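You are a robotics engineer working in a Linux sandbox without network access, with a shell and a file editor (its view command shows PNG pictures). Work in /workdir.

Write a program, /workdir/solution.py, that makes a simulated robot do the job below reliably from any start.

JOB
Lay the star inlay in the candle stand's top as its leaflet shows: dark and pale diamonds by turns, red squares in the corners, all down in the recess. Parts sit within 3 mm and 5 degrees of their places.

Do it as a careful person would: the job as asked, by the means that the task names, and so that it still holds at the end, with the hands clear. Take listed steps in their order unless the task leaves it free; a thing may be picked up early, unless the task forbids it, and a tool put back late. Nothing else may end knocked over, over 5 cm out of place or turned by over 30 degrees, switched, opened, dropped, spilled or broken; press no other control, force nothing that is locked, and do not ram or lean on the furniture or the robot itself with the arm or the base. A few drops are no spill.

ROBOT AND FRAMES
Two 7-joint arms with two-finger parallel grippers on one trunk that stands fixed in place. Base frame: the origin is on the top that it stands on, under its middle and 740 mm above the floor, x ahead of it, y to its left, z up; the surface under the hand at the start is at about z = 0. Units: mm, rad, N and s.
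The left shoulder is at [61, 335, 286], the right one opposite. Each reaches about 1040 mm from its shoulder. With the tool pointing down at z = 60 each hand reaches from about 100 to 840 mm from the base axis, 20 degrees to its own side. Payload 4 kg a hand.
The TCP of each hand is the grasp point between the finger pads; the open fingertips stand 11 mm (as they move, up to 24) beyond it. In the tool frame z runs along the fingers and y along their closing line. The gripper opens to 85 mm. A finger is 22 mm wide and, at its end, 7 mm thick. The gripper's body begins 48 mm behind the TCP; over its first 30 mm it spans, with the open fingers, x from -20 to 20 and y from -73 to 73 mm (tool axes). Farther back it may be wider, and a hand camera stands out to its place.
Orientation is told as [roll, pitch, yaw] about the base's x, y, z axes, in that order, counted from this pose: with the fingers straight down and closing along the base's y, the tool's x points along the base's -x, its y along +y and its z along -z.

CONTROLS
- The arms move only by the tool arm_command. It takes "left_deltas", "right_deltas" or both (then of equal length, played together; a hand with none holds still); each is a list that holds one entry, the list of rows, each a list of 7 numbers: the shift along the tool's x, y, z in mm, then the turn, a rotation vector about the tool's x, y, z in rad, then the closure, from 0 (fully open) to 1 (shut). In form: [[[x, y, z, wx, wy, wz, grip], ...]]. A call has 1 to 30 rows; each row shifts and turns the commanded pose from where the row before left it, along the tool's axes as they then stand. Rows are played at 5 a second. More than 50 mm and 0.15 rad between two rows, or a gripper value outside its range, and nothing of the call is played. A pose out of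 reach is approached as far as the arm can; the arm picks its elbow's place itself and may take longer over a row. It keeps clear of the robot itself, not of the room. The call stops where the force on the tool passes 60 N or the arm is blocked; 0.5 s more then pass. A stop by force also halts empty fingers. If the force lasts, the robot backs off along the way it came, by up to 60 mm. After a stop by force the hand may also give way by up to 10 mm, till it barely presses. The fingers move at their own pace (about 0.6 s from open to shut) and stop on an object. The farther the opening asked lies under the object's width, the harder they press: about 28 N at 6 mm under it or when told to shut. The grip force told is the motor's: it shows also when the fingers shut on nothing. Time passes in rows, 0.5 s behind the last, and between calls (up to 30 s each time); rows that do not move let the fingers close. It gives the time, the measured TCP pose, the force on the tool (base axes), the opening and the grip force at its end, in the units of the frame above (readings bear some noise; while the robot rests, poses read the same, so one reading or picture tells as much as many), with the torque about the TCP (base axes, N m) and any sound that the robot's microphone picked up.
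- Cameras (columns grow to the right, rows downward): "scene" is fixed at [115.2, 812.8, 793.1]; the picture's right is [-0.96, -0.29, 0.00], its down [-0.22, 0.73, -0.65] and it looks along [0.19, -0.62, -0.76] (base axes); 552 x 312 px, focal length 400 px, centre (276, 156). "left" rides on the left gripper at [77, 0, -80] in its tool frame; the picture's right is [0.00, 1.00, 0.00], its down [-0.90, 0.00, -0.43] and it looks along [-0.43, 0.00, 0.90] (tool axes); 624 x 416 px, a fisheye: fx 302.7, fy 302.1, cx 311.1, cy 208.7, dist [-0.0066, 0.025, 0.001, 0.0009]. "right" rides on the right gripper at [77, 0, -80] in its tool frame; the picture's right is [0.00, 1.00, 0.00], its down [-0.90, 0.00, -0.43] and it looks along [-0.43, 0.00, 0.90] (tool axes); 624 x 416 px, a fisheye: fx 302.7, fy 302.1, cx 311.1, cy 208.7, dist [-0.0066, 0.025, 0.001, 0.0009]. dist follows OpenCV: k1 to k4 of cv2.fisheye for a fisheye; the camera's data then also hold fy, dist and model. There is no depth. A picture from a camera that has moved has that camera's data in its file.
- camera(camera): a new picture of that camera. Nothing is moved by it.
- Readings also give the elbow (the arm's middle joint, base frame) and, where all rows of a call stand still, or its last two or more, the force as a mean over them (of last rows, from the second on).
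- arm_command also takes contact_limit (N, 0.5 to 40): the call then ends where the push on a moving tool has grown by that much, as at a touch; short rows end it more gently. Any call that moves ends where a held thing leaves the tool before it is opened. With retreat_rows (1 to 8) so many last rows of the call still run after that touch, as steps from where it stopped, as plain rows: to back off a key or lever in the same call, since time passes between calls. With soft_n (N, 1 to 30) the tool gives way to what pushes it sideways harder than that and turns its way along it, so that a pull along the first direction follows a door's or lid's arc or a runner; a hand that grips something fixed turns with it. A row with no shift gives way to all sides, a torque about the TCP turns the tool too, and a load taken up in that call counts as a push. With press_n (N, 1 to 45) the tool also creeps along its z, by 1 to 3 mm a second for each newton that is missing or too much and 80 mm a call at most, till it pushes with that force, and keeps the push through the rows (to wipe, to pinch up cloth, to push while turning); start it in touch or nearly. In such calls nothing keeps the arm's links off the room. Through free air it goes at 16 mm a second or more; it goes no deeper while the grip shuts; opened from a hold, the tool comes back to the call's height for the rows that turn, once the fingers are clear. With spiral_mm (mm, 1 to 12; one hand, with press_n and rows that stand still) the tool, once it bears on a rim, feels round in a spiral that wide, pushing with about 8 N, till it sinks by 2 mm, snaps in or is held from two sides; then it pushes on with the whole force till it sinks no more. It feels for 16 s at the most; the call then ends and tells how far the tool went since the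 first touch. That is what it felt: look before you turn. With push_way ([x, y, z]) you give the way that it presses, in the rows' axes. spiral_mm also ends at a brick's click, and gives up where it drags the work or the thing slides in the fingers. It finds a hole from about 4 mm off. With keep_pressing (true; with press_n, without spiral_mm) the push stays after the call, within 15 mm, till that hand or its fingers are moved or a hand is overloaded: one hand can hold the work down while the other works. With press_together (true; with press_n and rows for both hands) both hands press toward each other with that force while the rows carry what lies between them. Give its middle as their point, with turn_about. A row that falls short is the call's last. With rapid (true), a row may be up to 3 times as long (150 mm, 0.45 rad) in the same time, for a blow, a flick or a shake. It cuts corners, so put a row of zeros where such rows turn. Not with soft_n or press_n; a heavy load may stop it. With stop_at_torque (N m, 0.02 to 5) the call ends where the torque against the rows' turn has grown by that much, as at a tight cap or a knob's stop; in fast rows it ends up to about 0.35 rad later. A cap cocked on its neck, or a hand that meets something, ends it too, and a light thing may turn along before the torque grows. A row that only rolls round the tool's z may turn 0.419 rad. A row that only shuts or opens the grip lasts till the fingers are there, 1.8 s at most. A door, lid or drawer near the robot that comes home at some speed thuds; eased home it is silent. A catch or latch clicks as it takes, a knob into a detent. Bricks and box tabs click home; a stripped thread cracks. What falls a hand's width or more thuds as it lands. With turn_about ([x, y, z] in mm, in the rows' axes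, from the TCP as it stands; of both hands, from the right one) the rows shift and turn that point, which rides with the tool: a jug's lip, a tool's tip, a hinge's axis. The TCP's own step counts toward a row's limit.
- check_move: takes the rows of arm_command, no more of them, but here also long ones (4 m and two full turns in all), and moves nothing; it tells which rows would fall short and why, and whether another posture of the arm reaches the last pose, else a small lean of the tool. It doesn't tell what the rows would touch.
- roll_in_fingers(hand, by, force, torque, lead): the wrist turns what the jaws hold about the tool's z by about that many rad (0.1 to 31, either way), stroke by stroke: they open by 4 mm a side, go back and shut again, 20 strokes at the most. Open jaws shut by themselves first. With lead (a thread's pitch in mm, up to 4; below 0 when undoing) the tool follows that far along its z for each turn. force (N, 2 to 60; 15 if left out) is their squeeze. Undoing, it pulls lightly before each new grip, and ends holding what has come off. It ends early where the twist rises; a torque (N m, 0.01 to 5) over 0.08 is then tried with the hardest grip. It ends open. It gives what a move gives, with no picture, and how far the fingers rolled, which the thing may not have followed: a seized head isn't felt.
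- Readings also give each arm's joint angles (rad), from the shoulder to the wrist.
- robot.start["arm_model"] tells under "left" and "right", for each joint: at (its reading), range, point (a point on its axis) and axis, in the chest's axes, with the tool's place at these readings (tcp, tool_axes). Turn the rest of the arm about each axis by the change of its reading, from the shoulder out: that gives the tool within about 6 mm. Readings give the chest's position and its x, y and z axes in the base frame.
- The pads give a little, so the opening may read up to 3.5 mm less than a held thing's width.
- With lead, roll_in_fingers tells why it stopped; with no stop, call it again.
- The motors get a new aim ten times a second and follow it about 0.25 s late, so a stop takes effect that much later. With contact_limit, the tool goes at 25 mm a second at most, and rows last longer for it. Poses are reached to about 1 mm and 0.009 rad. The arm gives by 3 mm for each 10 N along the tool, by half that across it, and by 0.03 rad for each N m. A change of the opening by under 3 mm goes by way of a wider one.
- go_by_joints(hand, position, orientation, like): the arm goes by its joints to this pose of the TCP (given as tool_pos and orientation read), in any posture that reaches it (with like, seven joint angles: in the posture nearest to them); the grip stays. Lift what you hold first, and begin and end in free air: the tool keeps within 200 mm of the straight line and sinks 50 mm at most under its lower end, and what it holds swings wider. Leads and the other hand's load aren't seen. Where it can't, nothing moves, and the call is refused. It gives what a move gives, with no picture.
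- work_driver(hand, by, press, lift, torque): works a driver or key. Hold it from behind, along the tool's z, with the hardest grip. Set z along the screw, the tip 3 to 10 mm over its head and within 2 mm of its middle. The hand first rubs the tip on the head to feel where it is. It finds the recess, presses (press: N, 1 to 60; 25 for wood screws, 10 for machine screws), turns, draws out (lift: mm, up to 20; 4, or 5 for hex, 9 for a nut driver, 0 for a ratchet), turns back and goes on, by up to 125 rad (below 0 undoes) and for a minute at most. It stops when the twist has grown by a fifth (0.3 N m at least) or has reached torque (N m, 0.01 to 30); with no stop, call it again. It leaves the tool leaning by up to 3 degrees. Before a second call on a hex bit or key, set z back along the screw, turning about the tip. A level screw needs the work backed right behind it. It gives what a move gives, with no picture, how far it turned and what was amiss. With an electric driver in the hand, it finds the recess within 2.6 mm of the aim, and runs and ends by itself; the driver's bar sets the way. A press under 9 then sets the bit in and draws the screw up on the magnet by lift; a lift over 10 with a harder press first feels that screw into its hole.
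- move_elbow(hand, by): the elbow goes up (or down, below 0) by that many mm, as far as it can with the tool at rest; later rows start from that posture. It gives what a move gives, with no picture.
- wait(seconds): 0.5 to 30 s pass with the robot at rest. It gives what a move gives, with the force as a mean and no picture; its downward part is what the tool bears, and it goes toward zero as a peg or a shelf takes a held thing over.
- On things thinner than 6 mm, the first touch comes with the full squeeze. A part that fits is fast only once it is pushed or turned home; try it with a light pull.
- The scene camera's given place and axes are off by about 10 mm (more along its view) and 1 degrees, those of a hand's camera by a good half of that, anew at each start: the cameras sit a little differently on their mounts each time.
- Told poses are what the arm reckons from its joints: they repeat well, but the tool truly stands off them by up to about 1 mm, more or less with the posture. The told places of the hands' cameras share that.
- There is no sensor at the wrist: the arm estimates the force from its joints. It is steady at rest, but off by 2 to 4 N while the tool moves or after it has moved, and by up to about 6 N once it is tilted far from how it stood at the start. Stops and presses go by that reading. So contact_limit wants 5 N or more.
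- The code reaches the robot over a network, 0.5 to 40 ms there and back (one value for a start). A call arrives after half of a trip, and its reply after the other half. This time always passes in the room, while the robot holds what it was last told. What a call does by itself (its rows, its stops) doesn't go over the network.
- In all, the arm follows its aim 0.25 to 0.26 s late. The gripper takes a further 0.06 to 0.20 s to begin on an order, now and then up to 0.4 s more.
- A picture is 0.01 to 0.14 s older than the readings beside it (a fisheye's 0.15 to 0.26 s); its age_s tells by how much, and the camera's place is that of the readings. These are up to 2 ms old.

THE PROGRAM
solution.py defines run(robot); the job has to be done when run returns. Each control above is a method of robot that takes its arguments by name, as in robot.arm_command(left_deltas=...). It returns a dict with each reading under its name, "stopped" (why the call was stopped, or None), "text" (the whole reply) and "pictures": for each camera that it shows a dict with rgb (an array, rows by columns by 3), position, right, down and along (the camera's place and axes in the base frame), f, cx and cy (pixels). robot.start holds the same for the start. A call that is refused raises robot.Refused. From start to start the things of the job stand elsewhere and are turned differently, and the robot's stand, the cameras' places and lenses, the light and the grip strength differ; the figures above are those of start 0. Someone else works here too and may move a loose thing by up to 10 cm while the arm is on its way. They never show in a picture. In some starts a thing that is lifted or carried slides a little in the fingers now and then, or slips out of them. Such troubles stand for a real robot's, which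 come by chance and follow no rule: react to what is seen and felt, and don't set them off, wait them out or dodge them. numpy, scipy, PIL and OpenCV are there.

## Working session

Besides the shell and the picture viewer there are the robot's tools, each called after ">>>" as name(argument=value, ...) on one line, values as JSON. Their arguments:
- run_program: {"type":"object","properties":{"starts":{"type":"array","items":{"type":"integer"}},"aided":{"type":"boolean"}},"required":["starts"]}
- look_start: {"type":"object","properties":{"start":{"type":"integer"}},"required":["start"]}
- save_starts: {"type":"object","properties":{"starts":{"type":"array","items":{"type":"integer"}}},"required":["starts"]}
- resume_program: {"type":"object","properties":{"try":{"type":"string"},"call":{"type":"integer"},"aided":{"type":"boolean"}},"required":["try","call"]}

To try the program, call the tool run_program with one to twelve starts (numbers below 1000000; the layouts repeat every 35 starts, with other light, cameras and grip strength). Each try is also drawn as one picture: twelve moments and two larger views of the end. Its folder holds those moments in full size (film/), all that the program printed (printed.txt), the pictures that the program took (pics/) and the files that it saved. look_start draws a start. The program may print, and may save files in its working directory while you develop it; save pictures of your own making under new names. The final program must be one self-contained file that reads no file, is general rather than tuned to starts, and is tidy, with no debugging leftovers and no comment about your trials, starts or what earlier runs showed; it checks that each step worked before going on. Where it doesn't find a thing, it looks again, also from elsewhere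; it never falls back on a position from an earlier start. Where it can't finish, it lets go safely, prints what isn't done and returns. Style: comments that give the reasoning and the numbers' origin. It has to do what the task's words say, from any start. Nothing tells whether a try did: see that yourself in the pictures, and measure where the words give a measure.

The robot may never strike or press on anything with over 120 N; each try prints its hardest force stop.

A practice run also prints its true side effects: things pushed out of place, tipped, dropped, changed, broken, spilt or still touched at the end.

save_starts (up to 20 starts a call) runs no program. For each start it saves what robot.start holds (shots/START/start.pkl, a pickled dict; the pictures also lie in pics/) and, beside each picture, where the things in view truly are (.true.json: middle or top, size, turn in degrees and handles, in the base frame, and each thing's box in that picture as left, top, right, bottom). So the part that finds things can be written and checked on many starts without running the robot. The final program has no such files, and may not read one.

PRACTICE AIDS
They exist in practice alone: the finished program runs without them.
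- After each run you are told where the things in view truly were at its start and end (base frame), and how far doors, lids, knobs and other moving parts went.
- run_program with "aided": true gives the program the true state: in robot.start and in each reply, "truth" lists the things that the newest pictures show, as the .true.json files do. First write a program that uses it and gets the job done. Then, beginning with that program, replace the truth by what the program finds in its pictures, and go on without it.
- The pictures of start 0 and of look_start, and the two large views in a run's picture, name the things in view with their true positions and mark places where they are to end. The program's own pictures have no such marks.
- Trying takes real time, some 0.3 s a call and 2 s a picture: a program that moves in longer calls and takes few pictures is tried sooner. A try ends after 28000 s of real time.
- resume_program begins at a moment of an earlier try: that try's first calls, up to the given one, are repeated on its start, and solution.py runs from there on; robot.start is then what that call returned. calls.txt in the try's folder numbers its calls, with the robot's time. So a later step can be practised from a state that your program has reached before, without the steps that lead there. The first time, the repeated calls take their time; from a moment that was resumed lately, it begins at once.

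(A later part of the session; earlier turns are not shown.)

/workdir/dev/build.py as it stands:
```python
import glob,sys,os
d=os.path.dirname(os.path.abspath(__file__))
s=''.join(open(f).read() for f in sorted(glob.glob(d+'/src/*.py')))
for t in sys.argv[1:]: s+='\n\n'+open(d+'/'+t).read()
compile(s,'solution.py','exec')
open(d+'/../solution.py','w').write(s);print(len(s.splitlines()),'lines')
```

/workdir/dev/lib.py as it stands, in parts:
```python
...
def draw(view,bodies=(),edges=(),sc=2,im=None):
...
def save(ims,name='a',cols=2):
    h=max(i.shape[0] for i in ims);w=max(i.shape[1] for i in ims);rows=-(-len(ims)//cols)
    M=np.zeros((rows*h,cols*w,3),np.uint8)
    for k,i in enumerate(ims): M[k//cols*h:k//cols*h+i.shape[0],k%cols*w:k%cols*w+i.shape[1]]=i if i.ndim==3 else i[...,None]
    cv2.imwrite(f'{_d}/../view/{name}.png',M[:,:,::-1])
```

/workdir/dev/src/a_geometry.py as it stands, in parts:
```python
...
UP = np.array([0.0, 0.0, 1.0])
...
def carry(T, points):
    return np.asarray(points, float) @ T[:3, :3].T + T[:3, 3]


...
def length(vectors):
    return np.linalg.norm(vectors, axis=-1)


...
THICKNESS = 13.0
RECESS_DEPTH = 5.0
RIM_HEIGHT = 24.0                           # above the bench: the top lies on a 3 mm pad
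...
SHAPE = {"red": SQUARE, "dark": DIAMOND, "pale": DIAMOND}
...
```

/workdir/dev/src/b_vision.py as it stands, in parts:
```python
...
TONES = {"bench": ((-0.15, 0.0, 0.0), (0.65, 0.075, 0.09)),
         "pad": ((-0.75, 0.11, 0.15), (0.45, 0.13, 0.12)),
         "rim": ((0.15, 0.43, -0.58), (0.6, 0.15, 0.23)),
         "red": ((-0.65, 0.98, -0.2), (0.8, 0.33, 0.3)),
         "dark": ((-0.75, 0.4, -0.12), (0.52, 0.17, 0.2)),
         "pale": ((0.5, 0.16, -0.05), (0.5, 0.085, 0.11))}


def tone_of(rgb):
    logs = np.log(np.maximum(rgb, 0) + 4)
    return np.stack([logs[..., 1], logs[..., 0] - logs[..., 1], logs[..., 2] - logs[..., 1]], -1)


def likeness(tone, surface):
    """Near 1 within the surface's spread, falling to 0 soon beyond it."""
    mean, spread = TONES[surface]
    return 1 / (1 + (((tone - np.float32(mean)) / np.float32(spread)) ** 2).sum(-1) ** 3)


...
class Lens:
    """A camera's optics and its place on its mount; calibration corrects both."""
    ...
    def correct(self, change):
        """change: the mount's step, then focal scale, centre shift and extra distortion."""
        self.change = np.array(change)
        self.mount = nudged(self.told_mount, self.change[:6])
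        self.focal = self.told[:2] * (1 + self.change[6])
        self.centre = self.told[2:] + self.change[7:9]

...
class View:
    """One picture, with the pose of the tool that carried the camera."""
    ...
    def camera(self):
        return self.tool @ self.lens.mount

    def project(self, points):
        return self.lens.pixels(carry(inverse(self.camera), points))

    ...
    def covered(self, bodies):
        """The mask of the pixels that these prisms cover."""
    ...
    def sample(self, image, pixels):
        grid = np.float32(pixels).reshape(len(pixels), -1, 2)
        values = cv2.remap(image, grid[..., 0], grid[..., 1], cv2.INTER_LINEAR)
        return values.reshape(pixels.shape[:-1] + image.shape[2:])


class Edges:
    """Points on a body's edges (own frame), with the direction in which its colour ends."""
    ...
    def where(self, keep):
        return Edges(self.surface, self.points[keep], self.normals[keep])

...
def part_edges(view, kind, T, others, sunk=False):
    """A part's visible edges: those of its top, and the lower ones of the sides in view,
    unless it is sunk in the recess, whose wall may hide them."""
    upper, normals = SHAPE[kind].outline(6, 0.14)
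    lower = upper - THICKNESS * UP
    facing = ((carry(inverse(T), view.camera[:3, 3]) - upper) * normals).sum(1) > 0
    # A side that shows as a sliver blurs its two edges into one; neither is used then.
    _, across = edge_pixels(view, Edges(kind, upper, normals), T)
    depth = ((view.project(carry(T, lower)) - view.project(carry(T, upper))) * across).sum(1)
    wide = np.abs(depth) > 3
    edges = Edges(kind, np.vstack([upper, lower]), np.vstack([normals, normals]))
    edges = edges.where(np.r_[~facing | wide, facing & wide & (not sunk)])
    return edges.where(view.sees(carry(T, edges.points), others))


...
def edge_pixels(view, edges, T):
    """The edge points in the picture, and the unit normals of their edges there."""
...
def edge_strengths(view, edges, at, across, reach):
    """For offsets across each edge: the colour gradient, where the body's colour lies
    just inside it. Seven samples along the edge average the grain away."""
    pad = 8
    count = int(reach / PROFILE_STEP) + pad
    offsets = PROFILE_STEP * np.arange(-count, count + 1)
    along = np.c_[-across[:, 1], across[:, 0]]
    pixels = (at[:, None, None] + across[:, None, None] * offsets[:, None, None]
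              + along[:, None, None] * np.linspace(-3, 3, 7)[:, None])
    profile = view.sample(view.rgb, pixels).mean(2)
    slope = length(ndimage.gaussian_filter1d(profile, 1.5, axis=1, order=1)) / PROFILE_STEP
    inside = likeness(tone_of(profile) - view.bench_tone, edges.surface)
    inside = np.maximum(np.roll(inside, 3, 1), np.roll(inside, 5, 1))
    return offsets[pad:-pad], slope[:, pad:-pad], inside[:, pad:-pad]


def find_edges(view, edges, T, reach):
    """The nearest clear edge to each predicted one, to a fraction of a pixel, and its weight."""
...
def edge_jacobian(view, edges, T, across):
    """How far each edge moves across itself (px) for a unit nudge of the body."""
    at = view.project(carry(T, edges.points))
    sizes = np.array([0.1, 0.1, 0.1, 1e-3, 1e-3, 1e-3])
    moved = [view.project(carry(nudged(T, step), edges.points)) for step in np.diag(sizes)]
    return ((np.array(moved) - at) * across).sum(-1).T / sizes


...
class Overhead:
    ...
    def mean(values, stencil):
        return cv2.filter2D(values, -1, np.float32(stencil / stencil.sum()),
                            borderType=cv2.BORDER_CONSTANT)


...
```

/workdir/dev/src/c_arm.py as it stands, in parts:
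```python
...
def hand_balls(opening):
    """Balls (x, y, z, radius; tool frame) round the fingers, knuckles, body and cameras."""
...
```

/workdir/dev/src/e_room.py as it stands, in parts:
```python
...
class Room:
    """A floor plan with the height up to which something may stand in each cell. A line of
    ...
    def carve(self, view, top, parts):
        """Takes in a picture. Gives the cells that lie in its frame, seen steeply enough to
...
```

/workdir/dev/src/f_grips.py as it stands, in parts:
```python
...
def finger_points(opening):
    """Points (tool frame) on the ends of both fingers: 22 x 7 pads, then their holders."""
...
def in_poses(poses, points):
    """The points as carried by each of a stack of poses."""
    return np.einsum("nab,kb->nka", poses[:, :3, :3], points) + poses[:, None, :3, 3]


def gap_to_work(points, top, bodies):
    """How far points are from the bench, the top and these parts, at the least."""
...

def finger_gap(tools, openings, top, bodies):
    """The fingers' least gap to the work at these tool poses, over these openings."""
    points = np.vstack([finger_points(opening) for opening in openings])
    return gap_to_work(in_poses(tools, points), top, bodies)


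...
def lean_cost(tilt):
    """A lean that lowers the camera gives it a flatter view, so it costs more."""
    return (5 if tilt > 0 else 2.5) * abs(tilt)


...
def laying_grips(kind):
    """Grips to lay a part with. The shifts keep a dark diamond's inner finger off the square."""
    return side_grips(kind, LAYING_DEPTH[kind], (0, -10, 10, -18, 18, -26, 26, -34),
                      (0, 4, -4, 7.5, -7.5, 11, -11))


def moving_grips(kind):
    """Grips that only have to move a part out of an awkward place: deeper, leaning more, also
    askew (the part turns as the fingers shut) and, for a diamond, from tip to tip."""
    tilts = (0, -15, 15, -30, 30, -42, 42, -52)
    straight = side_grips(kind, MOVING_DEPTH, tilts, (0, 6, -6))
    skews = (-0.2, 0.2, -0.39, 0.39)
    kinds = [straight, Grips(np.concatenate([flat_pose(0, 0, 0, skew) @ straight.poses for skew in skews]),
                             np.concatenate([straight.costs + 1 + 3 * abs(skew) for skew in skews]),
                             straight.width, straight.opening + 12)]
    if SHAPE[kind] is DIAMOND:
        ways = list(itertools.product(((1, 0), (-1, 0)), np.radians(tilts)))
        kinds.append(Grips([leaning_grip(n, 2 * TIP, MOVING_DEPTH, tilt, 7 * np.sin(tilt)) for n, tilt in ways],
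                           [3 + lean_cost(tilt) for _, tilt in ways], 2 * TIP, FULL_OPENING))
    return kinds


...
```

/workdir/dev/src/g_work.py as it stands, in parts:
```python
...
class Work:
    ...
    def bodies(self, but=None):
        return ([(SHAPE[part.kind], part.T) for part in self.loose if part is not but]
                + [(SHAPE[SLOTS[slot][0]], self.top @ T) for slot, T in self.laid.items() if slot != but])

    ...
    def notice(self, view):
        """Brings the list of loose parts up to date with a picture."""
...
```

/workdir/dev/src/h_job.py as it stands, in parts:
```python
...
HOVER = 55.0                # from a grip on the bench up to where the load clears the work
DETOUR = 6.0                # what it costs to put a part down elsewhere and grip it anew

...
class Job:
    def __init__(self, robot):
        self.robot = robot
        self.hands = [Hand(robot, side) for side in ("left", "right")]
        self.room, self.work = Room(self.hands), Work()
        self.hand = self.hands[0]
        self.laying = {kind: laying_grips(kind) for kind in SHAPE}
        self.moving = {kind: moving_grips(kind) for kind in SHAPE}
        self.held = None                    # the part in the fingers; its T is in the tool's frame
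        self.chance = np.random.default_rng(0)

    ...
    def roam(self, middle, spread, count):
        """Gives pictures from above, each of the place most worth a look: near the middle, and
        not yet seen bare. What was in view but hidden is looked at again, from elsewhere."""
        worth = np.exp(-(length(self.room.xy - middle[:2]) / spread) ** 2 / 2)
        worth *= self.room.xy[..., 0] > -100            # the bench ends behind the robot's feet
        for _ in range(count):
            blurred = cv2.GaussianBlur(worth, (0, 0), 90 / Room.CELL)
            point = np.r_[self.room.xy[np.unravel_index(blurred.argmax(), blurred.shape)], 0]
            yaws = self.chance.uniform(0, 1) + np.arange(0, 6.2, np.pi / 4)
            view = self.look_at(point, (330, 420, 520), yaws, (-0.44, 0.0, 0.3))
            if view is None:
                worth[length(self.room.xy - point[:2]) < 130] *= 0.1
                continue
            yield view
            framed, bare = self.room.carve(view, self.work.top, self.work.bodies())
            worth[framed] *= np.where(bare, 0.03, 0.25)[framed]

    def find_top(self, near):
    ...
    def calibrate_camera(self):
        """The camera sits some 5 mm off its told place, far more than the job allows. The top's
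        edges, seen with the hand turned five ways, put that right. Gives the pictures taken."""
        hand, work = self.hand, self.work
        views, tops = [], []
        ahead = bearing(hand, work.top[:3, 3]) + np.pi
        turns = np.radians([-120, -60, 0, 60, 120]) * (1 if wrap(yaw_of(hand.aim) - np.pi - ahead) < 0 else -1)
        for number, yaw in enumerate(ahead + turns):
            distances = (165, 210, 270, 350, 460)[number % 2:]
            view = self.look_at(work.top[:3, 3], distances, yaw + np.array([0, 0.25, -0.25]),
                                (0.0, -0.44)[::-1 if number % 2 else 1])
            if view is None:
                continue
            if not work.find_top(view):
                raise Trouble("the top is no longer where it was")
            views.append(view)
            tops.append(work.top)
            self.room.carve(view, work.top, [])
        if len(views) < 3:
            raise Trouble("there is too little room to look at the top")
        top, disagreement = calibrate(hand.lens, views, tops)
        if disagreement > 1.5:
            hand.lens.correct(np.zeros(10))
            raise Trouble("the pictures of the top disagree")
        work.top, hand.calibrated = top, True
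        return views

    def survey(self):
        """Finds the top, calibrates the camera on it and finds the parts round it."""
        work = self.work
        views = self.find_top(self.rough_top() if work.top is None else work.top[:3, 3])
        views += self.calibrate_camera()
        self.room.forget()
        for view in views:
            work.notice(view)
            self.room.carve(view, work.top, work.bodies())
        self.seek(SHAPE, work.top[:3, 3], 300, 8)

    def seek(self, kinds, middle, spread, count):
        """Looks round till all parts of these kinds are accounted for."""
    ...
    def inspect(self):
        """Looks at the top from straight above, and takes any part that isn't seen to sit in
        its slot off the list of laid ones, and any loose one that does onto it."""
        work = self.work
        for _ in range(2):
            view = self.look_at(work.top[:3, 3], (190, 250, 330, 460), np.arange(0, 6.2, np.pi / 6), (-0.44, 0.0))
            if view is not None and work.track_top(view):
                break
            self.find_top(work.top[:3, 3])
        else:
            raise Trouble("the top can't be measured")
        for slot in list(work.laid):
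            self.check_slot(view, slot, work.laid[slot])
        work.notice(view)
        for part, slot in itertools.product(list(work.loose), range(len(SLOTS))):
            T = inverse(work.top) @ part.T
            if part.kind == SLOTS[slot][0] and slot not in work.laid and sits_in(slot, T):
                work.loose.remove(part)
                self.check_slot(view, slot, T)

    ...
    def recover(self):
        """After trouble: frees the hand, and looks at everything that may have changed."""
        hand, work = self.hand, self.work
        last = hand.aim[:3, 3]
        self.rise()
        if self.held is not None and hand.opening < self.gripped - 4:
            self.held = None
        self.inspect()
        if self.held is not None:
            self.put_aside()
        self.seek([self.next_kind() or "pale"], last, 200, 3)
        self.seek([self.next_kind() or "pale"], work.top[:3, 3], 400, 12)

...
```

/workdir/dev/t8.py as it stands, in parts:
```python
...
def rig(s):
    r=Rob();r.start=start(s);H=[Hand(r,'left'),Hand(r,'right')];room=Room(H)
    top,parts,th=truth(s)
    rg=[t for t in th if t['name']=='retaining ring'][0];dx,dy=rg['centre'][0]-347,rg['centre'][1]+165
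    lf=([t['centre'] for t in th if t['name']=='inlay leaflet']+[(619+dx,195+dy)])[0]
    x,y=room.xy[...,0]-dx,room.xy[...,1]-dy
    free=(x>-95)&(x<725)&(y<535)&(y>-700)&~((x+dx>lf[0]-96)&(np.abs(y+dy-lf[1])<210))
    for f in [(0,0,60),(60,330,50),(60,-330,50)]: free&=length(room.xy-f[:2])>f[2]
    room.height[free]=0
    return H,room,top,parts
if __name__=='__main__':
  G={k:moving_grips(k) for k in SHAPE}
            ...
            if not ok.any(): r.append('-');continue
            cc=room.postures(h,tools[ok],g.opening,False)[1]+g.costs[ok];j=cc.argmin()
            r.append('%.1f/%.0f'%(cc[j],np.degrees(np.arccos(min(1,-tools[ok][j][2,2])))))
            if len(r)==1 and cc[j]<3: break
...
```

>>> run_program(starts=[0,7])

```text
start 0: the program ran to its end; ended at 68 s after 44 calls; force stops 0; side effects: none; picture: runs/009_start0/film.png
truly, at the start (base frame, mm): candle stand top middle [340.0, 195.0, 14.0], turned -90.0 degrees; walnut diamond middle [86.0, 440.0, 7.0], turned -177.0 degrees; holly diamond middle [195.0, 386.0, 7.0], turned 145.0 degrees; walnut diamond middle [325.0, 421.0, 7.0], turned 149.0 degrees; holly diamond middle [309.0, 510.0, 7.0], turned -159.0 degrees; walnut diamond middle [173.0, 85.0, 7.0], turned -83.0 degrees; holly diamond middle [245.0, -61.0, 7.0], turned 23.0 degrees; walnut diamond middle [367.0, -88.0, 7.0], turned -90.0 degrees; holly diamond middle [324.0, 27.0, 7.0], turned 2.0 degrees; padauk square middle [547.0, 468.0, 7.0], turned -170.0 degrees; padauk square middle [439.0, 394.0, 7.0], turned 50.0 degrees; padauk square middle [468.0, 27.0, 7.0], turned -76.0 degrees; padauk square middle [430.0, -56.0, 7.0], turned -62.0 degrees; inlay leaflet middle [616.0, 141.0, 133.0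], turned -91.0 degrees; retaining ring middle [347.0, -165.0, 12.0], turned -90.0 degrees; fluid nozzle middle [273.0, -135.0, 11.0], turned -90.0 degrees
truly, at the end (base frame, mm): candle stand top middle [340.0, 195.0, 14.0], turned -90.0 degrees; walnut diamond middle [86.0, 440.0, 7.0], turned -177.0 degrees; holly diamond middle [195.0, 386.0, 7.0], turned 145.0 degrees; walnut diamond middle [325.0, 421.0, 7.0], turned 149.0 degrees; holly diamond middle [309.0, 510.0, 7.0], turned -159.0 degrees; walnut diamond middle [173.0, 85.0, 7.0], turned -83.0 degrees; holly diamond middle [245.0, -61.0, 7.0], turned 23.0 degrees; walnut diamond middle [367.0, -88.0, 7.0], turned -90.0 degrees; holly diamond middle [324.0, 27.0, 7.0], turned 2.0 degrees; padauk square middle [547.0, 468.0, 7.0], turned -170.0 degrees; padauk square middle [439.0, 394.0, 7.0], turned 50.0 degrees; padauk square middle [468.0, 27.0, 7.0], turned -76.0 degrees; padauk square middle [430.0, -56.0, 7.0], turned -62.0 degrees; inlay leaflet middle [616.0, 141.0, 133.0], turned -91.0 degrees; paint strainer middle [205.0, -590.0, 11.0], turned -90.0 degrees; fluid nozzle middle [273.0, -135.0, 11.0], turned -90.0 degrees
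solution.py:871: RuntimeWarning: overflow encountered in multiply
  self.layers.append((upto, self.CELL * (outside - inside)))
   9.4 HOP off [ 0.21 -0.01  0.22  0.01 -0.01  0.    0.01]
  17.3 look 0 tool (253.5 311.9 390.6 y-53.5 t0.1) w 85.1
  17.3   find_top True (344.4 197.4 17.1 y0.0 t0.5)
  20.1 look 1 tool (305.5 310.8 352.8 y-70.9 t0.3) w 85.1
  20.1   find_top True (345.1 196.0 17.4 y-0.0 t0.6)
  27.0 look 2 tool (383.7 239.5 112.2 y-130.8 t25.5) w 85.1
  27.0   find_top True (341.0 188.3 19.1 y0.1 t0.6)
  30.6 look 3 tool (334.4 187.9 89.2 y169.4 t0.2) w 85.1
  30.6   find_top True (337.3 189.8 17.8 y0.0 t0.5)
  35.3 look 4 tool (355.5 134.2 112.2 y109.5 t25.1) w 85.1
  35.3   find_top True (334.8 196.8 18.8 y-0.1 t0.5)
  42.3 look 5 tool (338.1 201.9 88.1 y49.1 t0.1) w 85.1
  42.3   find_top True (337.5 199.5 19.2 y-0.0 t0.3)
  42.3 calib [-4.13 -0.94 -6.87 -7.78 -0.84  2.3   2.37  0.15 -0.24 -2.07] (340.7 194.1 23.9 y-0.2 t0.1) dis 0.41
  42.3   loose r(430,-56,13) r(440,393,13) r(468,26,13) r(548,467,13) d(175,85,13) d(326,421,13) d(368,-88,13) p(196,385,13) p(310,509,13) p(325,27,13)
  42.3   loose r(430,-56,13) r(440,393,13) r(468,26,13) r(548,467,13) d(174,85,13) d(326,419,13) d(368,-88,13) p(196,385,13) p(310,509,13) p(325,26,13) p(246,-62,13)
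  42.3 SEEK
  55.4 look 6 tool (263.2 68.8 164.6 y60.2 t25.1) w 85.1
  59.0 look 7 tool (381.2 112.6 164.9 y92.2 t25.2) w 85.1
  62.3 look 8 tool (327.4 172.5 164.7 y90.9 t25.3) w 85.1
  65.1 look 9 tool (348.8 217.4 165.1 y91.3 t25.3) w 85.1
  67.9 look 10 tool (323.6 253.1 164.7 y97.1 t25.4) w 85.1
  67.9   loose r(430,-58,12) r(440,393,13) r(469,25,12) r(548,467,13) d(173,83,13) d(326,419,12) d(368,-88,13) p(196,385,13) p(310,509,13) p(324,25,12) p(246,-62,13) d(89,438,13)






























END t=68 cpu=17 laid 0 views 11

start 7: the program ran to its end; ended at 72 s after 54 calls; force stops 0; side effects: none; picture: runs/009_start7/film.png
truly, at the start (base frame, mm): candle stand top middle [224.0, 501.0, 14.0], turned 88.0 degrees; walnut diamond middle [66.0, 627.0, 7.0], turned 97.0 degrees; holly diamond middle [256.0, 717.0, 7.0], turned -12.0 degrees; walnut diamond middle [361.0, 662.0, 7.0], turned 8.0 degrees; holly diamond middle [389.0, 751.0, 7.0], turned 70.0 degrees; walnut diamond middle [231.0, 279.0, 7.0], turned -7.0 degrees; holly diamond middle [136.0, 226.0, 7.0], turned 179.0 degrees; walnut diamond middle [348.0, 222.0, 7.0], turned 77.0 degrees; holly diamond middle [370.0, 299.0, 7.0], turned 4.0 degrees; padauk square middle [487.0, 753.0, 7.0], turned 59.0 degrees; padauk square middle [466.0, 663.0, 7.0], turned -90.0 degrees; padauk square middle [459.0, 294.0, 7.0], turned 93.0 degrees; padauk square middle [443.0, 157.0, 7.0], turned -29.0 degrees; inlay leaflet middle [619.0, 495.0, 133.0], turned -90.0 degrees; retaining ring middle [347.0, 135.0, 12.0], turned -90.0 degrees; air cap middle [283.0, 92.0, 18.0], turned -90.0 degrees
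truly, at the end (base frame, mm): candle stand top middle [224.0, 501.0, 14.0], turned 88.0 degrees; walnut diamond middle [66.0, 627.0, 7.0], turned 97.0 degrees; holly diamond middle [256.0, 717.0, 7.0], turned -12.0 degrees; walnut diamond middle [361.0, 662.0, 7.0], turned 8.0 degrees; holly diamond middle [389.0, 751.0, 7.0], turned 70.0 degrees; walnut diamond middle [231.0, 279.0, 7.0], turned -7.0 degrees; holly diamond middle [136.0, 226.0, 7.0], turned 179.0 degrees; walnut diamond middle [348.0, 222.0, 7.0], turned 77.0 degrees; holly diamond middle [370.0, 299.0, 7.0], turned 4.0 degrees; padauk square middle [487.0, 753.0, 7.0], turned 59.0 degrees; padauk square middle [466.0, 663.0, 7.0], turned -90.0 degrees; padauk square middle [459.0, 294.0, 7.0], turned 93.0 degrees; air baffle middle [205.0, 165.0, 5.0], turned -90.0 degrees; fluid nozzle middle [273.0, 165.0, 11.0], turned -90.0 degrees
truly, parts that move: right pull-out support slides from 0 (shut) to 260 (open) mm: 0 at the start, 0 to 0 on the way, 0 at the end
solution.py:871: RuntimeWarning: overflow encountered in multiply
  self.layers.append((upto, self.CELL * (outside - inside)))
  18.8 look 0 tool (69.5 505.7 389.6 y-8.4 t0.2) w 85.1
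  18.8   find_top True (216.5 504.1 26.0 y-2.2 t0.7)
  21.1 look 1 tool (97.6 528.2 361.5 y-11.8 t0.3) w 85.1
  21.1   find_top True (216.9 504.5 25.9 y-2.2 t0.7)
  27.1 look 2 tool (183.8 554.2 119.6 y-57.6 t24.9) w 85.1
  27.1   find_top True (221.5 507.0 24.3 y-2.1 t0.6)
  31.8 look 3 tool (241.0 522.4 89.2 y-146.3 t25.2) w 85.1
  31.8   find_top True (229.4 504.6 24.4 y-2.0 t0.7)
  34.6 look 4 tool (287.9 509.1 118.3 y-177.6 t25.2) w 85.1
  34.6   find_top True (229.9 501.3 23.9 y-2.0 t0.7)
  39.6 look 5 tool (262.5 453.0 117.4 y122.5 t25.3) w 85.1
  39.6   find_top True (226.8 496.3 24.1 y-2.1 t0.6)
  39.6 calib [-0.02  1.8   4.09 -8.92 -4.46 -4.33  2.   -0.49 -0.12  2.15] (224.2 501.7 24.0 y-2.0 t0.0) dis 0.27
  39.6   loose r(458,297,13) d(65,628,13) d(232,280,13) p(255,718,13) p(369,300,13)
  39.6   loose r(458,297,13) d(65,630,13) d(232,281,13) p(255,718,13) p(369,300,13) p(387,752,13)
  39.6 SEEK
  49.6 look 6 tool (362.1 422.3 168.6 y150.4 t25.1) w 85.1
  49.6   loose r(458,297,13) d(65,630,13) d(232,281,13) p(255,718,13) p(369,300,13) p(387,752,13) r(464,663,13) d(360,662,13)
  52.8 look 7 tool (276.5 433.5 168.2 y137.6 t25.2) w 85.1
  55.9 look 8 tool (258.8 490.5 167.9 y135.8 t25.2) w 85.1
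  58.8 look 9 tool (224.5 511.6 168.4 y136.2 t25.2) w 85.1
  61.9 look 10 tool (229.9 563.6 168.2 y142.3 t25.1) w 85.1
  65.0 look 11 tool (215.2 607.3 168.5 y169.9 t25.0) w 85.1
  68.2 look 12 tool (182.9 521.9 168.3 y176.7 t25.2) w 85.1
  68.2   loose r(458,297,13) d(66,627,12) d(232,281,13) p(255,718,12) p(369,300,13) p(387,752,12) r(465,664,13) d(361,663,12) p(137,228,13)
  71.6 look 13 tool (154.9 547.4 168.8 y-148.8 t25.1) w 85.1






























END t=72 cpu=19 laid 0 views 14
```

```bash
cd /workdir; wc -l dev/src/* dev/log.py; python3 - <<'E'
s=open('dev/src/f_grips.py').read()
s=s.replace('(5 if tilt > 0 else 2.5) * abs(tilt)','(5 if tilt < 0 else 2.5) * abs(tilt)')
s=s.replace('(0, -10, 10, -18, 18, -26, 26, -34)','(0, -10, 10, -18, 18, -26, 26, 34)')
s=s.replace('tilts = (0, -15, 15, -30, 30, -42, 42, -52)','tilts = (0, -15, 15, -28, 28, -38, 40, 52)')
open('dev/src/f_grips.py','w').write(s)
s=open('dev/src/h_job.py').read()
s=s.replace('(-0.44, 0.0, 0.3)','(PLUMB, 0.0, -0.3)').replace('(0.0, -0.44)','(0.0, PLUMB)').replace('(-0.44, 0.0)','(PLUMB, 0.0)')
s=s.replace('''DETOUR = 6.0 ''','''PLUMB = 0.44                # the lean of the tool at which its camera looks straight down
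DETOUR = 6.0 ''')
s=s.replace('''        worth *= self.room.xy[..., 0] > -100            # the bench ends behind the robot's feet
''','''        worth *= self.room.xy[..., 0] > -100            # the bench ends behind the robot's feet
        worth[self.searched] *= 0.05
''')
s=s.replace('''            framed, bare = self.room.carve(view, self.work.top, self.work.bodies())
            worth[framed] *= np.where(bare, 0.03, 0.25)[framed]
''','''            framed, bare = self.room.carve(view, self.work.top, self.work.bodies())
            worth[framed] *= np.where(bare, 0.05, 0.2)[framed]
''')
s=s.replace('''            work.notice(view)
            self.room.carve(view, work.top, work.bodies())
        self.seek(SHAPE''','''            work.notice(view)
            self.searched |= np.logical_and(*self.room.carve(view, work.top, work.bodies()))
        self.seek(SHAPE''')
s=s.replace('''        self.chance = np''','''        self.searched = np.zeros(self.room.height.shape, bool)
        self.chance = np''')
s=s.replace('''        last = hand.aim[:3, 3]
''','''        last = hand.aim[:3, 3]
        self.searched[:] = False
''')
open('dev/src/h_job.py','w').write(s)
s=open('dev/src/e_room.py').read()
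s=s.replace('self.CELL * (outside - inside)))','self.CELL * np.clip(outside - inside, -100, 100)))')
open('dev/src/e_room.py','w').write(s)
E
cd dev; sed -i 's/finger_gap(/hand_gap(/; s/,g.opening,False)/,g.opening)/; s/^    return H,room,top,parts/    H[1].reading=dict(H[1].reading);H[1].reading["right_joint angles"]=[-.87,-.1,0,1.7,0,1.5,0];return H,room,top,parts/; s/np.degrees(np.arccos(min(1,-tools\[ok\]\[j\]\[2,2\])))/np.degrees(np.arcsin(tools[ok][j][2,0]))/' t8.py; python3 t8.py
```

```text
  164 dev/src/a_geometry.py
  409 dev/src/b_vision.py
  115 dev/src/c_arm.py
  105 dev/src/d_hand.py
  162 dev/src/e_room.py
  119 dev/src/f_grips.py
  160 dev/src/g_work.py
  534 dev/src/h_job.py
   71 dev/log.py
 1839 total
{'red': [96, 384], 'dark': [76, 304, 16], 'pale': [76, 304, 16]}
[38.   3.9 -9.5]Traceback (most recent call last):
  File "/workdir/dev/t8.py", line 23, in <module>
    ok=hand_gap(tools,[g.width,g.opening],top,[(SHAPE[kk],PP) for j,(kk,PP) in enumerate(parts) if j!=i])>1
       ^^^^^^^^
NameError: name 'hand_gap' is not defined
```

```bash
cd /workdir; sed -n 14,62p dev/src/f_grips.py
```

```text
def finger_points(opening):
    """Points (tool frame) on the ends of both fingers: 22 x 7 pads, then their holders."""
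    tip, half = fingertip(opening), opening / 2
    points = [(x, half + y, tip - z) for x in np.linspace(-11, 11, 9) for y in (0, 7) for z in (0, 5)]
    points += [(x, half + y, tip - z) for x in (-11, 11) for y in (0, 3.5, 7) for z in (0, 10, 15, 21)]
    points += [(x, half + 15, tip - z) for x in (-12, 0, 12) for z in (12, 22)]
    return np.vstack([points, np.array(points) * (1, -1, 1)])


def in_poses(poses, points):
    """The points as carried by each of a stack of poses."""
    return np.einsum("nab,kb->nka", poses[:, :3, :3], points) + poses[:, None, :3, 3]


def gap_to_work(points, top, bodies):
    """How far points are from the bench, the top and these parts, at the least."""
    local = carry(inverse(top), points)
    rim = np.maximum(np.maximum(TOP.outside(local), inside_recess(local)), local[..., 2])
    floor = np.maximum(TOP.outside(local), local[..., 2] + RECESS_DEPTH)
    gap = np.minimum(np.minimum(rim, floor), points[..., 2])
    middle = points.reshape(-1, 3).mean(0)
    reach = length(points - middle).max() + 60
    for shape, T in bodies:
        if length(T[:3, 3] - middle) < reach:
            local = carry(inverse(T), points)
            gap = np.minimum(gap, np.maximum(shape.outside(local), local[..., 2]))
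    return gap.min(-1)


def pad_area(kind, grips):
    """How many square mm of the pads face each other across the part, for tool poses in its frame."""
    x, z = np.mgrid[-10.5:11, 0.5:20].reshape(2, -1)
    held = True
    for side in (-1, 1):
        pad = np.c_[x, np.full(len(x), side * (WIDTH[kind] / 2 - 0.5)), fingertip(WIDTH[kind]) - z]
        points = in_poses(grips, pad)
        held &= (SHAPE[kind].outside(points) < 0) & (np.abs(points[..., 2] + THICKNESS / 2) < THICKNESS / 2)
    return held.sum(1)


def finger_gap(tools, openings, top, bodies):
    """The fingers' least gap to the work at these tool poses, over these openings."""
    points = np.vstack([finger_points(opening) for opening in openings])
    return gap_to_work(in_poses(tools, points), top, bodies)


def leaning_grip(closing, width, depth, tilt, shift):
    """The tool's pose in a part's frame. The tool may lean about its closing line, which
```

```bash
cd /workdir; python3 - <<'E'
s=open('dev/src/f_grips.py').read()
s=s.replace('    return gap.min(-1)\n','    return gap\n')
a=s.index('def finger_gap');b=s.index('def leaning_grip')
s=s[:a]+'''def hand_gap(tools, openings, top, bodies):
    """The hand's least gap to the work at these tool poses, over these openings."""
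    fingers = np.vstack([finger_points(opening) for opening in openings])
    balls = hand_balls(max(openings))
    balls = balls[balls[:, 2] < -50]
    return np.minimum(gap_to_work(in_poses(tools, fingers), top, bodies).min(1),
                      (gap_to_work(in_poses(tools, balls[:, :3]), top, bodies) - balls[:, 3]).min(1) - 4)


'''+s[b:]
open('dev/src/f_grips.py','w').write(s)
E
cd dev; python3 t8.py
cat > show.py <<'E'
# python3 dev/show.py run_dir ids... [-s scale] [-c x0,y0,x1,y1] [-n cols]
import sys
from lib import *
def load(d):
    L=pickle.load(open(d+'/log.pkl','rb'));told,dist,mount,change=L['lens']
    lens=Lens(dict(f=told[0],fy=told[1],cx=told[2],cy=told[3],dist=dist),mount);lens.correct(change)
    def view(i):
        v=L['views'][i];C=v['tool']@mount;lens.bench_tone=v['bench']
        V=View(dict(rgb=cv2.imdecode(v['rgb'],1),position=C[:3,3],right=C[:3,0],down=C[:3,1],along=C[:3,2]),lens,v['opening']);V.logged=v['fits'];return V
    return L,view
if __name__=='__main__':
    a=sys.argv[2:];sc=1;crop=None;cols=2;ids=[];ov=True;hand=False
    while a:
        x=a.pop(0)
        if x=='-s': sc=float(a.pop(0))
        elif x=='-c': crop=[int(t) for t in a.pop(0).split(',')]
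        elif x=='-n': cols=int(a.pop(0))
        elif x=='-p': ov=False
        elif x=='-h': hand=True
        else: ids.append(x)
    L,view=load(sys.argv[1]);ims=[]
    for i in ids:
        if i=='map':
            im=cv2.applyColorMap(np.uint8(L['height']*255.0/330),cv2.COLORMAP_VIRIDIS)[:,:,::-1].copy()
            for T in [T for k,T in L['loose']]+[L['top']]:
                c=(T[:2,3]-Room.CORNER)/5;cv2.circle(im,(int(c[1]),int(c[0])),3,(255,0,0),-1)
            ims.append(cv2.resize(im[::-1,::-1][:,:330],None,fx=1.66,fy=1.66,interpolation=cv2.INTER_NEAREST));continue
        v=view(int(i))
        im=draw(v,edges=[(Edges(s,p,n),T) for s,p,n,T,sup in v.logged] if ov else [],sc=sc)
        if hand:
            m=cv2.resize(np.uint8(v.covered(v.hand)),im.shape[1::-1]);cv2.drawContours(im,cv2.findContours(m,cv2.RETR_LIST,cv2.CHAIN_APPROX_NONE)[0],-1,(0,255,255),1)
        if crop: im=im[int(crop[1]*sc):int(crop[3]*sc),int(crop[0]*sc):int(crop[2]*sc)].copy()
        cv2.putText(im,str(i),(4,16),0,.6,(255,255,0),2);ims.append(im)
    save(ims,'a',min(cols,len(ims)))
E
cd ..; python3 dev/show.py runs/009_start0 3 5 10 map -h
```

```text
{'red': [96, 384], 'dark': [76, 304, 16], 'pale': [76, 304, 16]}
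[38.   3.9 -9.5]
0 d(86,440) 4.3/52 4.7/52 58.6/28; p(309,510) 11.9/0 11.3/52 5.7/40
1 d(153,402) 5.8/52 4.9/52 5.0/40
3 d(130,413) 3.3/52 4.3/40 72.6/28
6 d(150,425) 44.0/28 5.5/52 4.9/40
8 p(311,818) 5.4/40 5.3/40 7.3/40
10 d(148,495) 7.2/52 5.4/52 45.0/15
14 d(170,417) 27.4/28 5.3/28 5.5/52; p(291,458) 3.5/-28 4.2/40 22.7/0
15 d(94,407) 3.4/40 4.4/40 5.5/52
17 p(236,861) 5.9/40 5.4/40 5.5/40
18 d(154,405) 21.3/28 5.7/52 5.0/40
22 d(138,433) 46.2/28 5.4/52 4.9/40
23 p(353,486) 3.9/15 3.5/0 4.7/-15; r(614,496) 3.4/0 4.5/0
26 d(33,434) 47.7/28 27.8/40 88.0/-38
27 d(155,422) 61.2/28 5.1/52 6.1/40; p(152,326) 9.3/40 3.9/40 5.2/40
28 d(145,365) 22.8/-38 5.0/40 5.2/40
29 d(137,404) 42.5/28 5.5/52 5.0/40
33 d(69,407) inf/0 6.5/52 5.5/52
```

View /workdir/view/a.png

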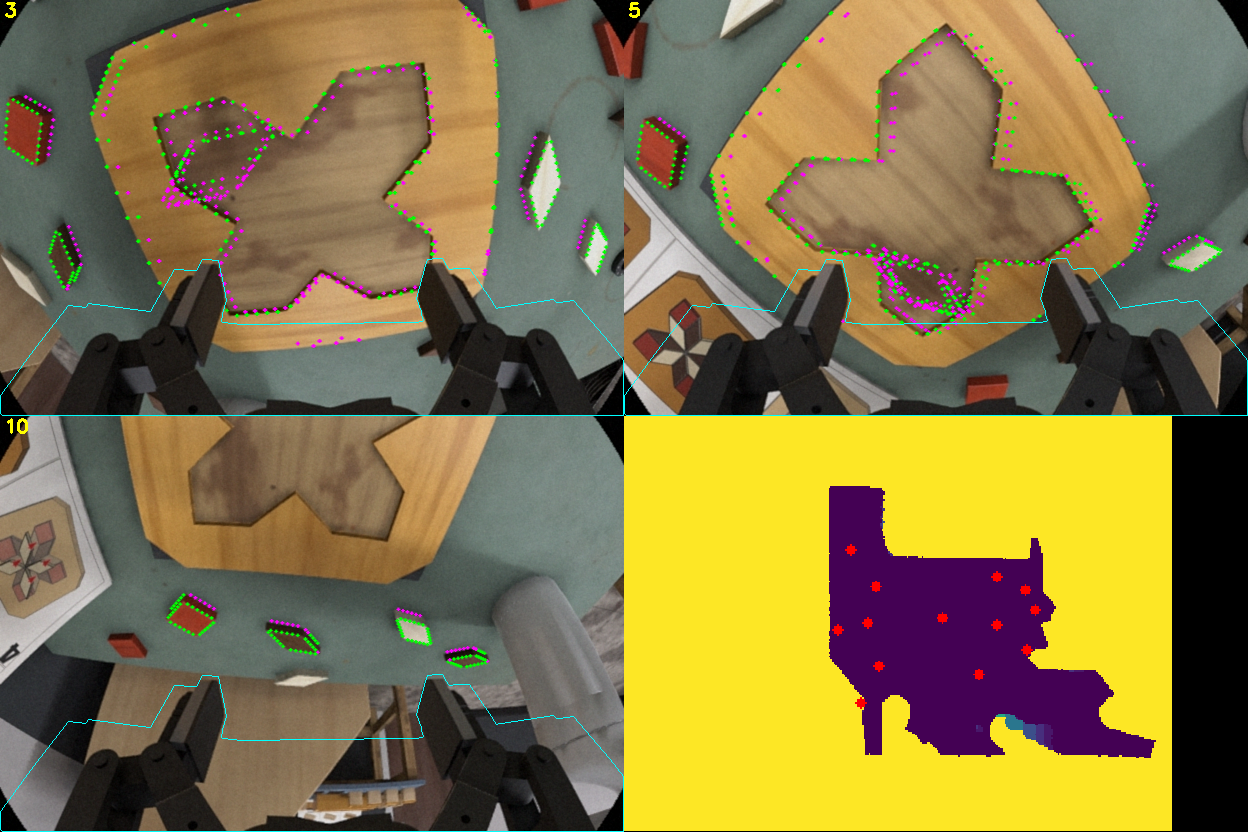

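```bash
cd /workdir; cat > dev/t9.py <<'E'
from show import *
ims=[]
for d,ids in (('runs/009_start0',[3,10,6]),('runs/009_start7',[6,12])):
  L,view=load(d)
  for i in ids:
    v=view(i)
    for s,p,n,T,sup in v.logged:
        if s=='rim' or T[2,3]>15: continue
        c=v.project(T[:3,3]).astype(int)
        if min(c)<40 or c[0]>584 or c[1]>376: continue
        sc=3;im=draw(v,edges=[(Edges(s,p,n),T)],sc=sc)
        ims.append(im[(c[1]-34)*sc:(c[1]+34)*sc,(c[0]-34)*sc:(c[0]+34)*sc].copy())
        lo=p[:,2]<-1
        if lo.any():
            t=v.sample(v.tone,v.project(carry(T,p[lo]+[0,0,6]))[:,None])[:,0]
            print(len(ims),s,'sup %.2f'%sup,t.mean(0),t.min(0),t.max(0))
save(ims[:24],'a',6)
E
python3 dev/t9.py
```

```text
1 dark sup 0.75 [-1.08  0.31 -0.18] [-1.54  0.18 -0.3 ] [-0.58  0.48 -0.04]
2 pale sup 0.67 [-0.45  0.18 -0.13] [-0.79  0.15 -0.2 ] [-0.06  0.21 -0.06]
3 red sup 0.83 [-1.08  0.85 -0.24] [-1.29  0.58 -0.37] [-0.83  1.11 -0.12]
4 dark sup 0.72 [-1.31  0.34 -0.21] [-1.78  0.26 -0.35] [-0.82  0.45 -0.12]
5 dark sup 0.75 [-1.07  0.35 -0.21] [-1.35  0.29 -0.31] [-0.78  0.42 -0.12]
6 pale sup 0.80 [-0.17  0.16 -0.06] [-0.28  0.15 -0.07] [-0.1   0.17 -0.05]
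7 red sup 0.83 [-1.28  0.86 -0.22] [-1.52  0.67 -0.36] [-1.11  1.02 -0.12]
8 red sup 0.80 [-1.37  1.08 -0.35] [-1.42  1.02 -0.47] [-1.31  1.1  -0.29]
9 dark sup 0.75 [-1.59  0.37 -0.23] [-1.66  0.33 -0.29] [-1.46  0.4  -0.19]
10 pale sup 0.80 [-0.    0.14 -0.06] [-0.02  0.14 -0.07] [ 0.03  0.14 -0.05]
11 red sup 0.80 [-1.53  1.07 -0.36] [-1.57  1.02 -0.41] [-1.49  1.1  -0.3 ]
12 dark sup 0.61 [-1.45  0.39 -0.27] [-1.64  0.31 -0.35] [-1.17  0.46 -0.21]
13 dark sup 0.58 [-1.68  0.34 -0.25] [-1.96  0.17 -0.43] [-1.35  0.5  -0.12]
14 pale sup 0.48 [ 0.32  0.14 -0.03] [ 0.   -0.01 -0.06] [0.6  0.18 0.01]
```

View /workdir/view/a.png

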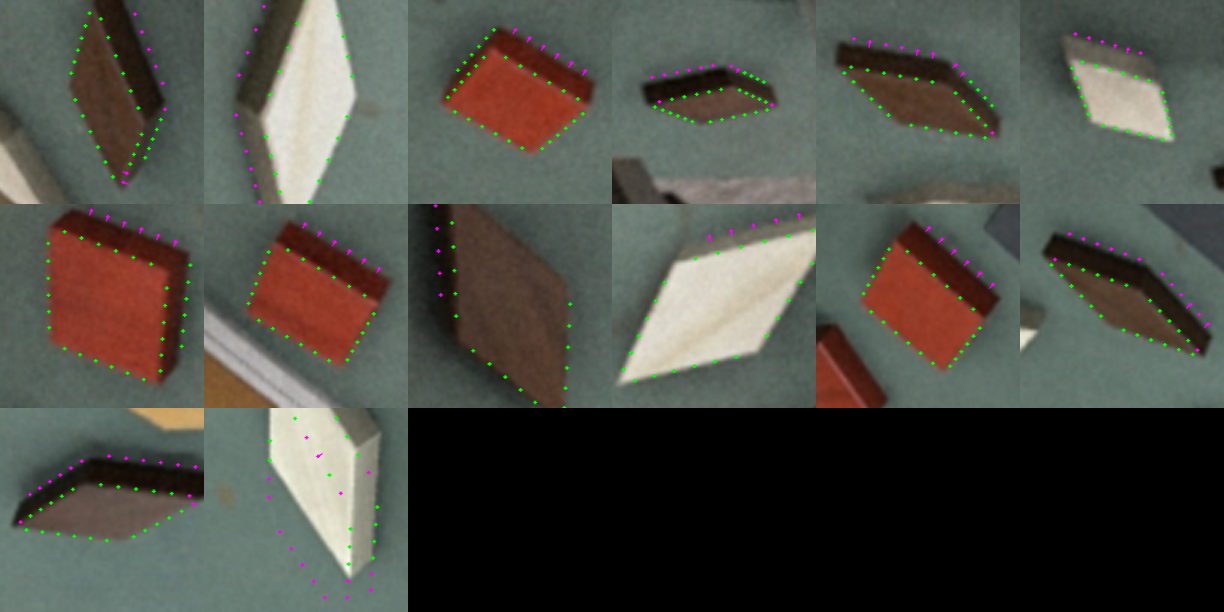

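```bash
cd /workdir; python3 - <<'E'
s=open('dev/src/b_vision.py').read()
s=s.replace('''         "pale": ((0.5, 0.16, -0.05), (0.5, 0.085, 0.11))}
''','''         "pale": ((0.5, 0.16, -0.05), (0.5, 0.085, 0.11))}
SIDE_TONES = {"red": ((-1.1, 0.95, -0.25), (1.1, 0.45, 0.35)),
              "dark": ((-1.25, 0.36, -0.2), (1.0, 0.22, 0.28)),
              "pale": ((-0.2, 0.17, -0.1), (1.0, 0.1, 0.16))}
''')
s=s.replace('''def likeness(tone, surface):
    """Near 1 within the surface's spread, falling to 0 soon beyond it."""
    mean, spread = TONES[surface]
''','''def likeness(tone, surface, tones=TONES):
    """Near 1 within the surface's spread, falling to 0 soon beyond it."""
    mean, spread = tones[surface]
''')
s=s.replace('''    inside = likeness(tone_of(profile) - view.bench_tone, edges.surface)
''','''    tone = tone_of(profile) - view.bench_tone
    inside = likeness(tone, edges.surface)
    lower = edges.points[:, 2] < 0
    if lower.any():
        inside[lower] = likeness(tone[lower], edges.surface, SIDE_TONES)
''')
open('dev/src/b_vision.py','w').write(s)
E
cat > dev/t10.py <<'E'
from show import *
import sys
res={}
for d in sys.argv[1:]:
  L,view=load(d)
  for i in range(len(L['views'])):
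    v=view(i)
    for s,p,n,T,sup in v.logged:
        if s=='rim' or sup<.55 or length(T[:3,3]-v.camera[:3,3])>330: continue
        e=Edges(s,p,n);at,ac=edge_pixels(v,e,T);fo,ac,cl=find_edges(v,e,T,3)
        m=((fo-at)*ac).sum(1);J=edge_jacobian(v,e,T,ac);lo=p[:,2]<-1;ok=cl>.4
        if (lo&ok).sum()>3:
            k=lo&ok;th=THICKNESS-np.sum(m[k]*J[k,2])/np.sum(J[k,2]**2)
            res.setdefault(s,[]).append((th,np.abs(J[k,2]).mean(),T[2,3]))
for s,r in res.items():
    r=np.array(r);print(s,len(r));print(r[np.argsort(-r[:,1])][:12].T)
E
python3 dev/t10.py runs/009_start0 runs/009_start7
```

```text
red 4
[[11.1  11.91 11.32 11.06]
 [ 0.77  0.75  0.74  0.61]
 [12.17 12.15 12.27 12.13]]
dark 5
[[10.76 10.8  10.83 11.49 10.8 ]
 [ 0.73  0.72  0.67  0.6   0.56]
 [12.67 12.56 12.34 12.26 13.14]]
pale 7
[[12.79 11.37 10.92 10.61 10.9   9.44 10.77]
 [ 0.73  0.72  0.66  0.53  0.51  0.44  0.4 ]
 [13.31 12.56 12.75 13.77 12.38 12.42 12.32]]
```

```bash
cd /workdir; python3 - <<'E'
s=open('dev/src/b_vision.py').read()
s=s.replace("lower = upper - THICKNESS * UP","lower = upper - SIDE * UP")
open('dev/src/b_vision.py','w').write(s)
s=open('dev/src/a_geometry.py').read()
s=s.replace("RECESS_DEPTH = 5.0","SIDE = 11.0\nRECESS_DEPTH = 5.0")
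open('dev/src/a_geometry.py','w').write(s)
E
echo "DEV_PATIENCE=3" > dev/x_p3.py; python3 dev/build.py log.py x_p3.py
```

```text
1859 lines
```

>>> run_program(starts=[2])

```text
start 2: the program ran to its end; ended at 190 s after 116 calls; force stops 0; side effects: none; picture: runs/010_start2/film.png
truly, at the start (base frame, mm): candle stand top middle [340.0, 195.0, 14.0], turned -90.0 degrees; walnut diamond middle [233.0, 450.0, 7.0], turned 6.0 degrees; holly diamond middle [164.0, 379.0, 7.0], turned 34.0 degrees; walnut diamond middle [348.0, 413.0, 7.0], turned 96.0 degrees; holly diamond middle [411.0, 496.0, 7.0], turned -104.0 degrees; walnut diamond middle [118.0, 31.0, 7.0], turned -1.0 degrees; holly diamond middle [205.0, -38.0, 7.0], turned -175.0 degrees; walnut diamond middle [305.0, -74.0, 7.0], turned 20.0 degrees; holly diamond middle [304.0, 20.0, 7.0], turned 170.0 degrees; padauk square middle [521.0, 469.0, 7.0], turned -153.0 degrees; padauk square middle [434.0, 399.0, 7.0], turned -78.0 degrees; padauk square middle [453.0, 26.0, 7.0], turned 155.0 degrees; padauk square middle [490.0, -119.0, 7.0], turned -7.0 degrees; inlay leaflet middle [616.0, 170.0, 133.0], turned -91.0 degrees; retaining ring middle [347.0, -165.0, 12.0], turned -90.0 degrees; fluid nozzle middle [273.0, -135.0, 11.0], turned -90.0 degrees
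truly, at the end (base frame, mm): candle stand top middle [340.0, 195.0, 14.0], turned -90.0 degrees; walnut diamond middle [233.0, 450.0, 7.0], turned 6.0 degrees; holly diamond middle [164.0, 379.0, 7.0], turned 34.0 degrees; walnut diamond middle [348.0, 413.0, 7.0], turned 96.0 degrees; holly diamond middle [411.0, 496.0, 7.0], turned -104.0 degrees; walnut diamond middle [118.0, 31.0, 7.0], turned -1.0 degrees; holly diamond middle [205.0, -38.0, 7.0], turned -175.0 degrees; walnut diamond middle [305.0, -74.0, 7.0], turned 20.0 degrees; holly diamond middle [304.0, 20.0, 7.0], turned 170.0 degrees; padauk square middle [390.0, 246.0, 26.0], turned -90.0 degrees; padauk square middle [421.0, -19.0, 7.0], turned 90.0 degrees; padauk square middle [490.0, -119.0, 7.0], turned -7.0 degrees; inlay leaflet middle [616.0, 170.0, 133.0], turned -91.0 degrees; paint strainer middle [205.0, -590.0, 11.0], turned -90.0 degrees; fluid nozzle middle [273.0, -135.0, 11.0], turned -90.0 degrees; retaining ring middle [347.0, -165.0, 12.0], turned -90.0 degrees
truly, parts that move: right pull-out support slides from 0 (shut) to 260 (open) mm: 0 at the start, 0 to 0 on the way, 0 at the end
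  0.51  0.    2.04 -0.    0.59  1.55]
 132.8   via [[431.0, 102.0, 82.0], [434.0, 397.0, 83.0]]
 139.6 look 14 tool (433.2 397.5 83.1 y101.2 t0.0) w 52.3
 147.4   picked w 41.3 35.9
 150.2 look 15 tool (390.7 244.3 87.0 y90.1 t0.2) w 41.3
 150.2   held moved [-0.13 -0.58  0.5 ] rot [-0.27 -2.64  3.81] sup 0.87 n13 at [-0.29 -0.22 15.74]
 150.2   top True (339.6 193.4 23.8 y-0.1 t0.1) sup 0.81 n79
 153.7 look 16 tool (388.1 242.4 48.6 y90.2 t0.5) w 41.3
 153.7   held moved [ 0.22 -0.12 -0.39] rot [-0.06  3.04  1.04] sup 0.93 n14 at [-0.07 -0.34 15.35]
 153.7   top True (339.6 194.0 23.9 y-0.0 t0.1) sup 0.79 n52
 159.7   settled True [ 0.14  0.06 -0.54] rot [-3.47  3.76 -4.8 ] F [-0.1, 0.5, 0.9]
 163.3 look 17 tool (389.8 244.9 105.6 y90.5 t0.1) w 47.2
 163.3   top True (339.7 193.5 23.8 y-0.1 t0.1) sup 0.77 n106
 163.3   SLOT 0 False exp [ 0.57 -0.57] -0.0 | [ 0.13  0.12 -0.  ] [0.  0.  0.1] s0.79 n24 | [ 1.09  0.76 -2.22] [ 0.4 -1.1  0.4] s0.96 n24
Looking again: the red square doesn't sit in its place.
 163.3 RECOVER
 163.3 INSPECT
 168.5 look 18 tool (366.3 210.5 109.0 y30.3 t25.0) w 47.2
 168.5   top True (339.7 193.8 23.7 y-0.1 t0.0) sup 0.95 n106
 168.5   loose r(489,-120,13) r(521,468,13) d(232,448,13) d(349,411,13) p(163,378,13) p(303,18,13) p(411,494,13) d(117,31,13) d(305,-74,13) p(204,-39,13) r(420,-20,12)
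 168.5 SEEK
 172.1 look 19 tool (409.4 267.4 225.3 y46.8 t24.9) w 47.2
 172.1   loose r(489,-120,13) r(521,468,13) d(234,448,13) d(349,411,13) p(164,378,13) p(303,18,13) p(411,494,13) d(117,31,13) d(305,-74,13) p(204,-39,13) r(420,-20,12) r(392,245,31)
 172.1 SEEK
Looking again: the hand can't get at the red square.
 172.1 RECOVER
 172.1 INSPECT
 177.6 look 20 tool (366.0 210.9 108.9 y30.1 t25.0) w 47.2
 177.6   top True (339.9 193.7 23.8 y-0.1 t0.0) sup 0.98 n103
 177.6   SLOT 0 False exp [ 0.86 -0.82] 0.5 | [133.08 226.99 -18.62] [ 0.  -0.  34.4] s1.00 n36 | [-225.53   86.45  -18.71] [ 0.   0.  -9.7] s0.81 n36
 177.6 SEEK
 181.0 look 21 tool (415.5 294.8 225.5 y77.6 t25.1) w 47.2
 181.0 SEEK
 181.0 PLAN red (392.1 245.8 32.5 y0.2 t0.0) slot 3 cost 1.1 tilt 0 open 52 q [0.24 0.41 0.   2.14 0.   0.6  1.32]
 189.6 look 22 tool (391.3 245.7 103.2 y90.1 t0.2) w 52.3
Looking again: the hand can't get at the red square.
Not laid: red square, red square, red square, red square, dark diamond, dark diamond, dark diamond, dark diamond, pale diamond, pale diamond, pale diamond, pale diamond.






























END t=190 cpu=38 laid 0 views 23
```

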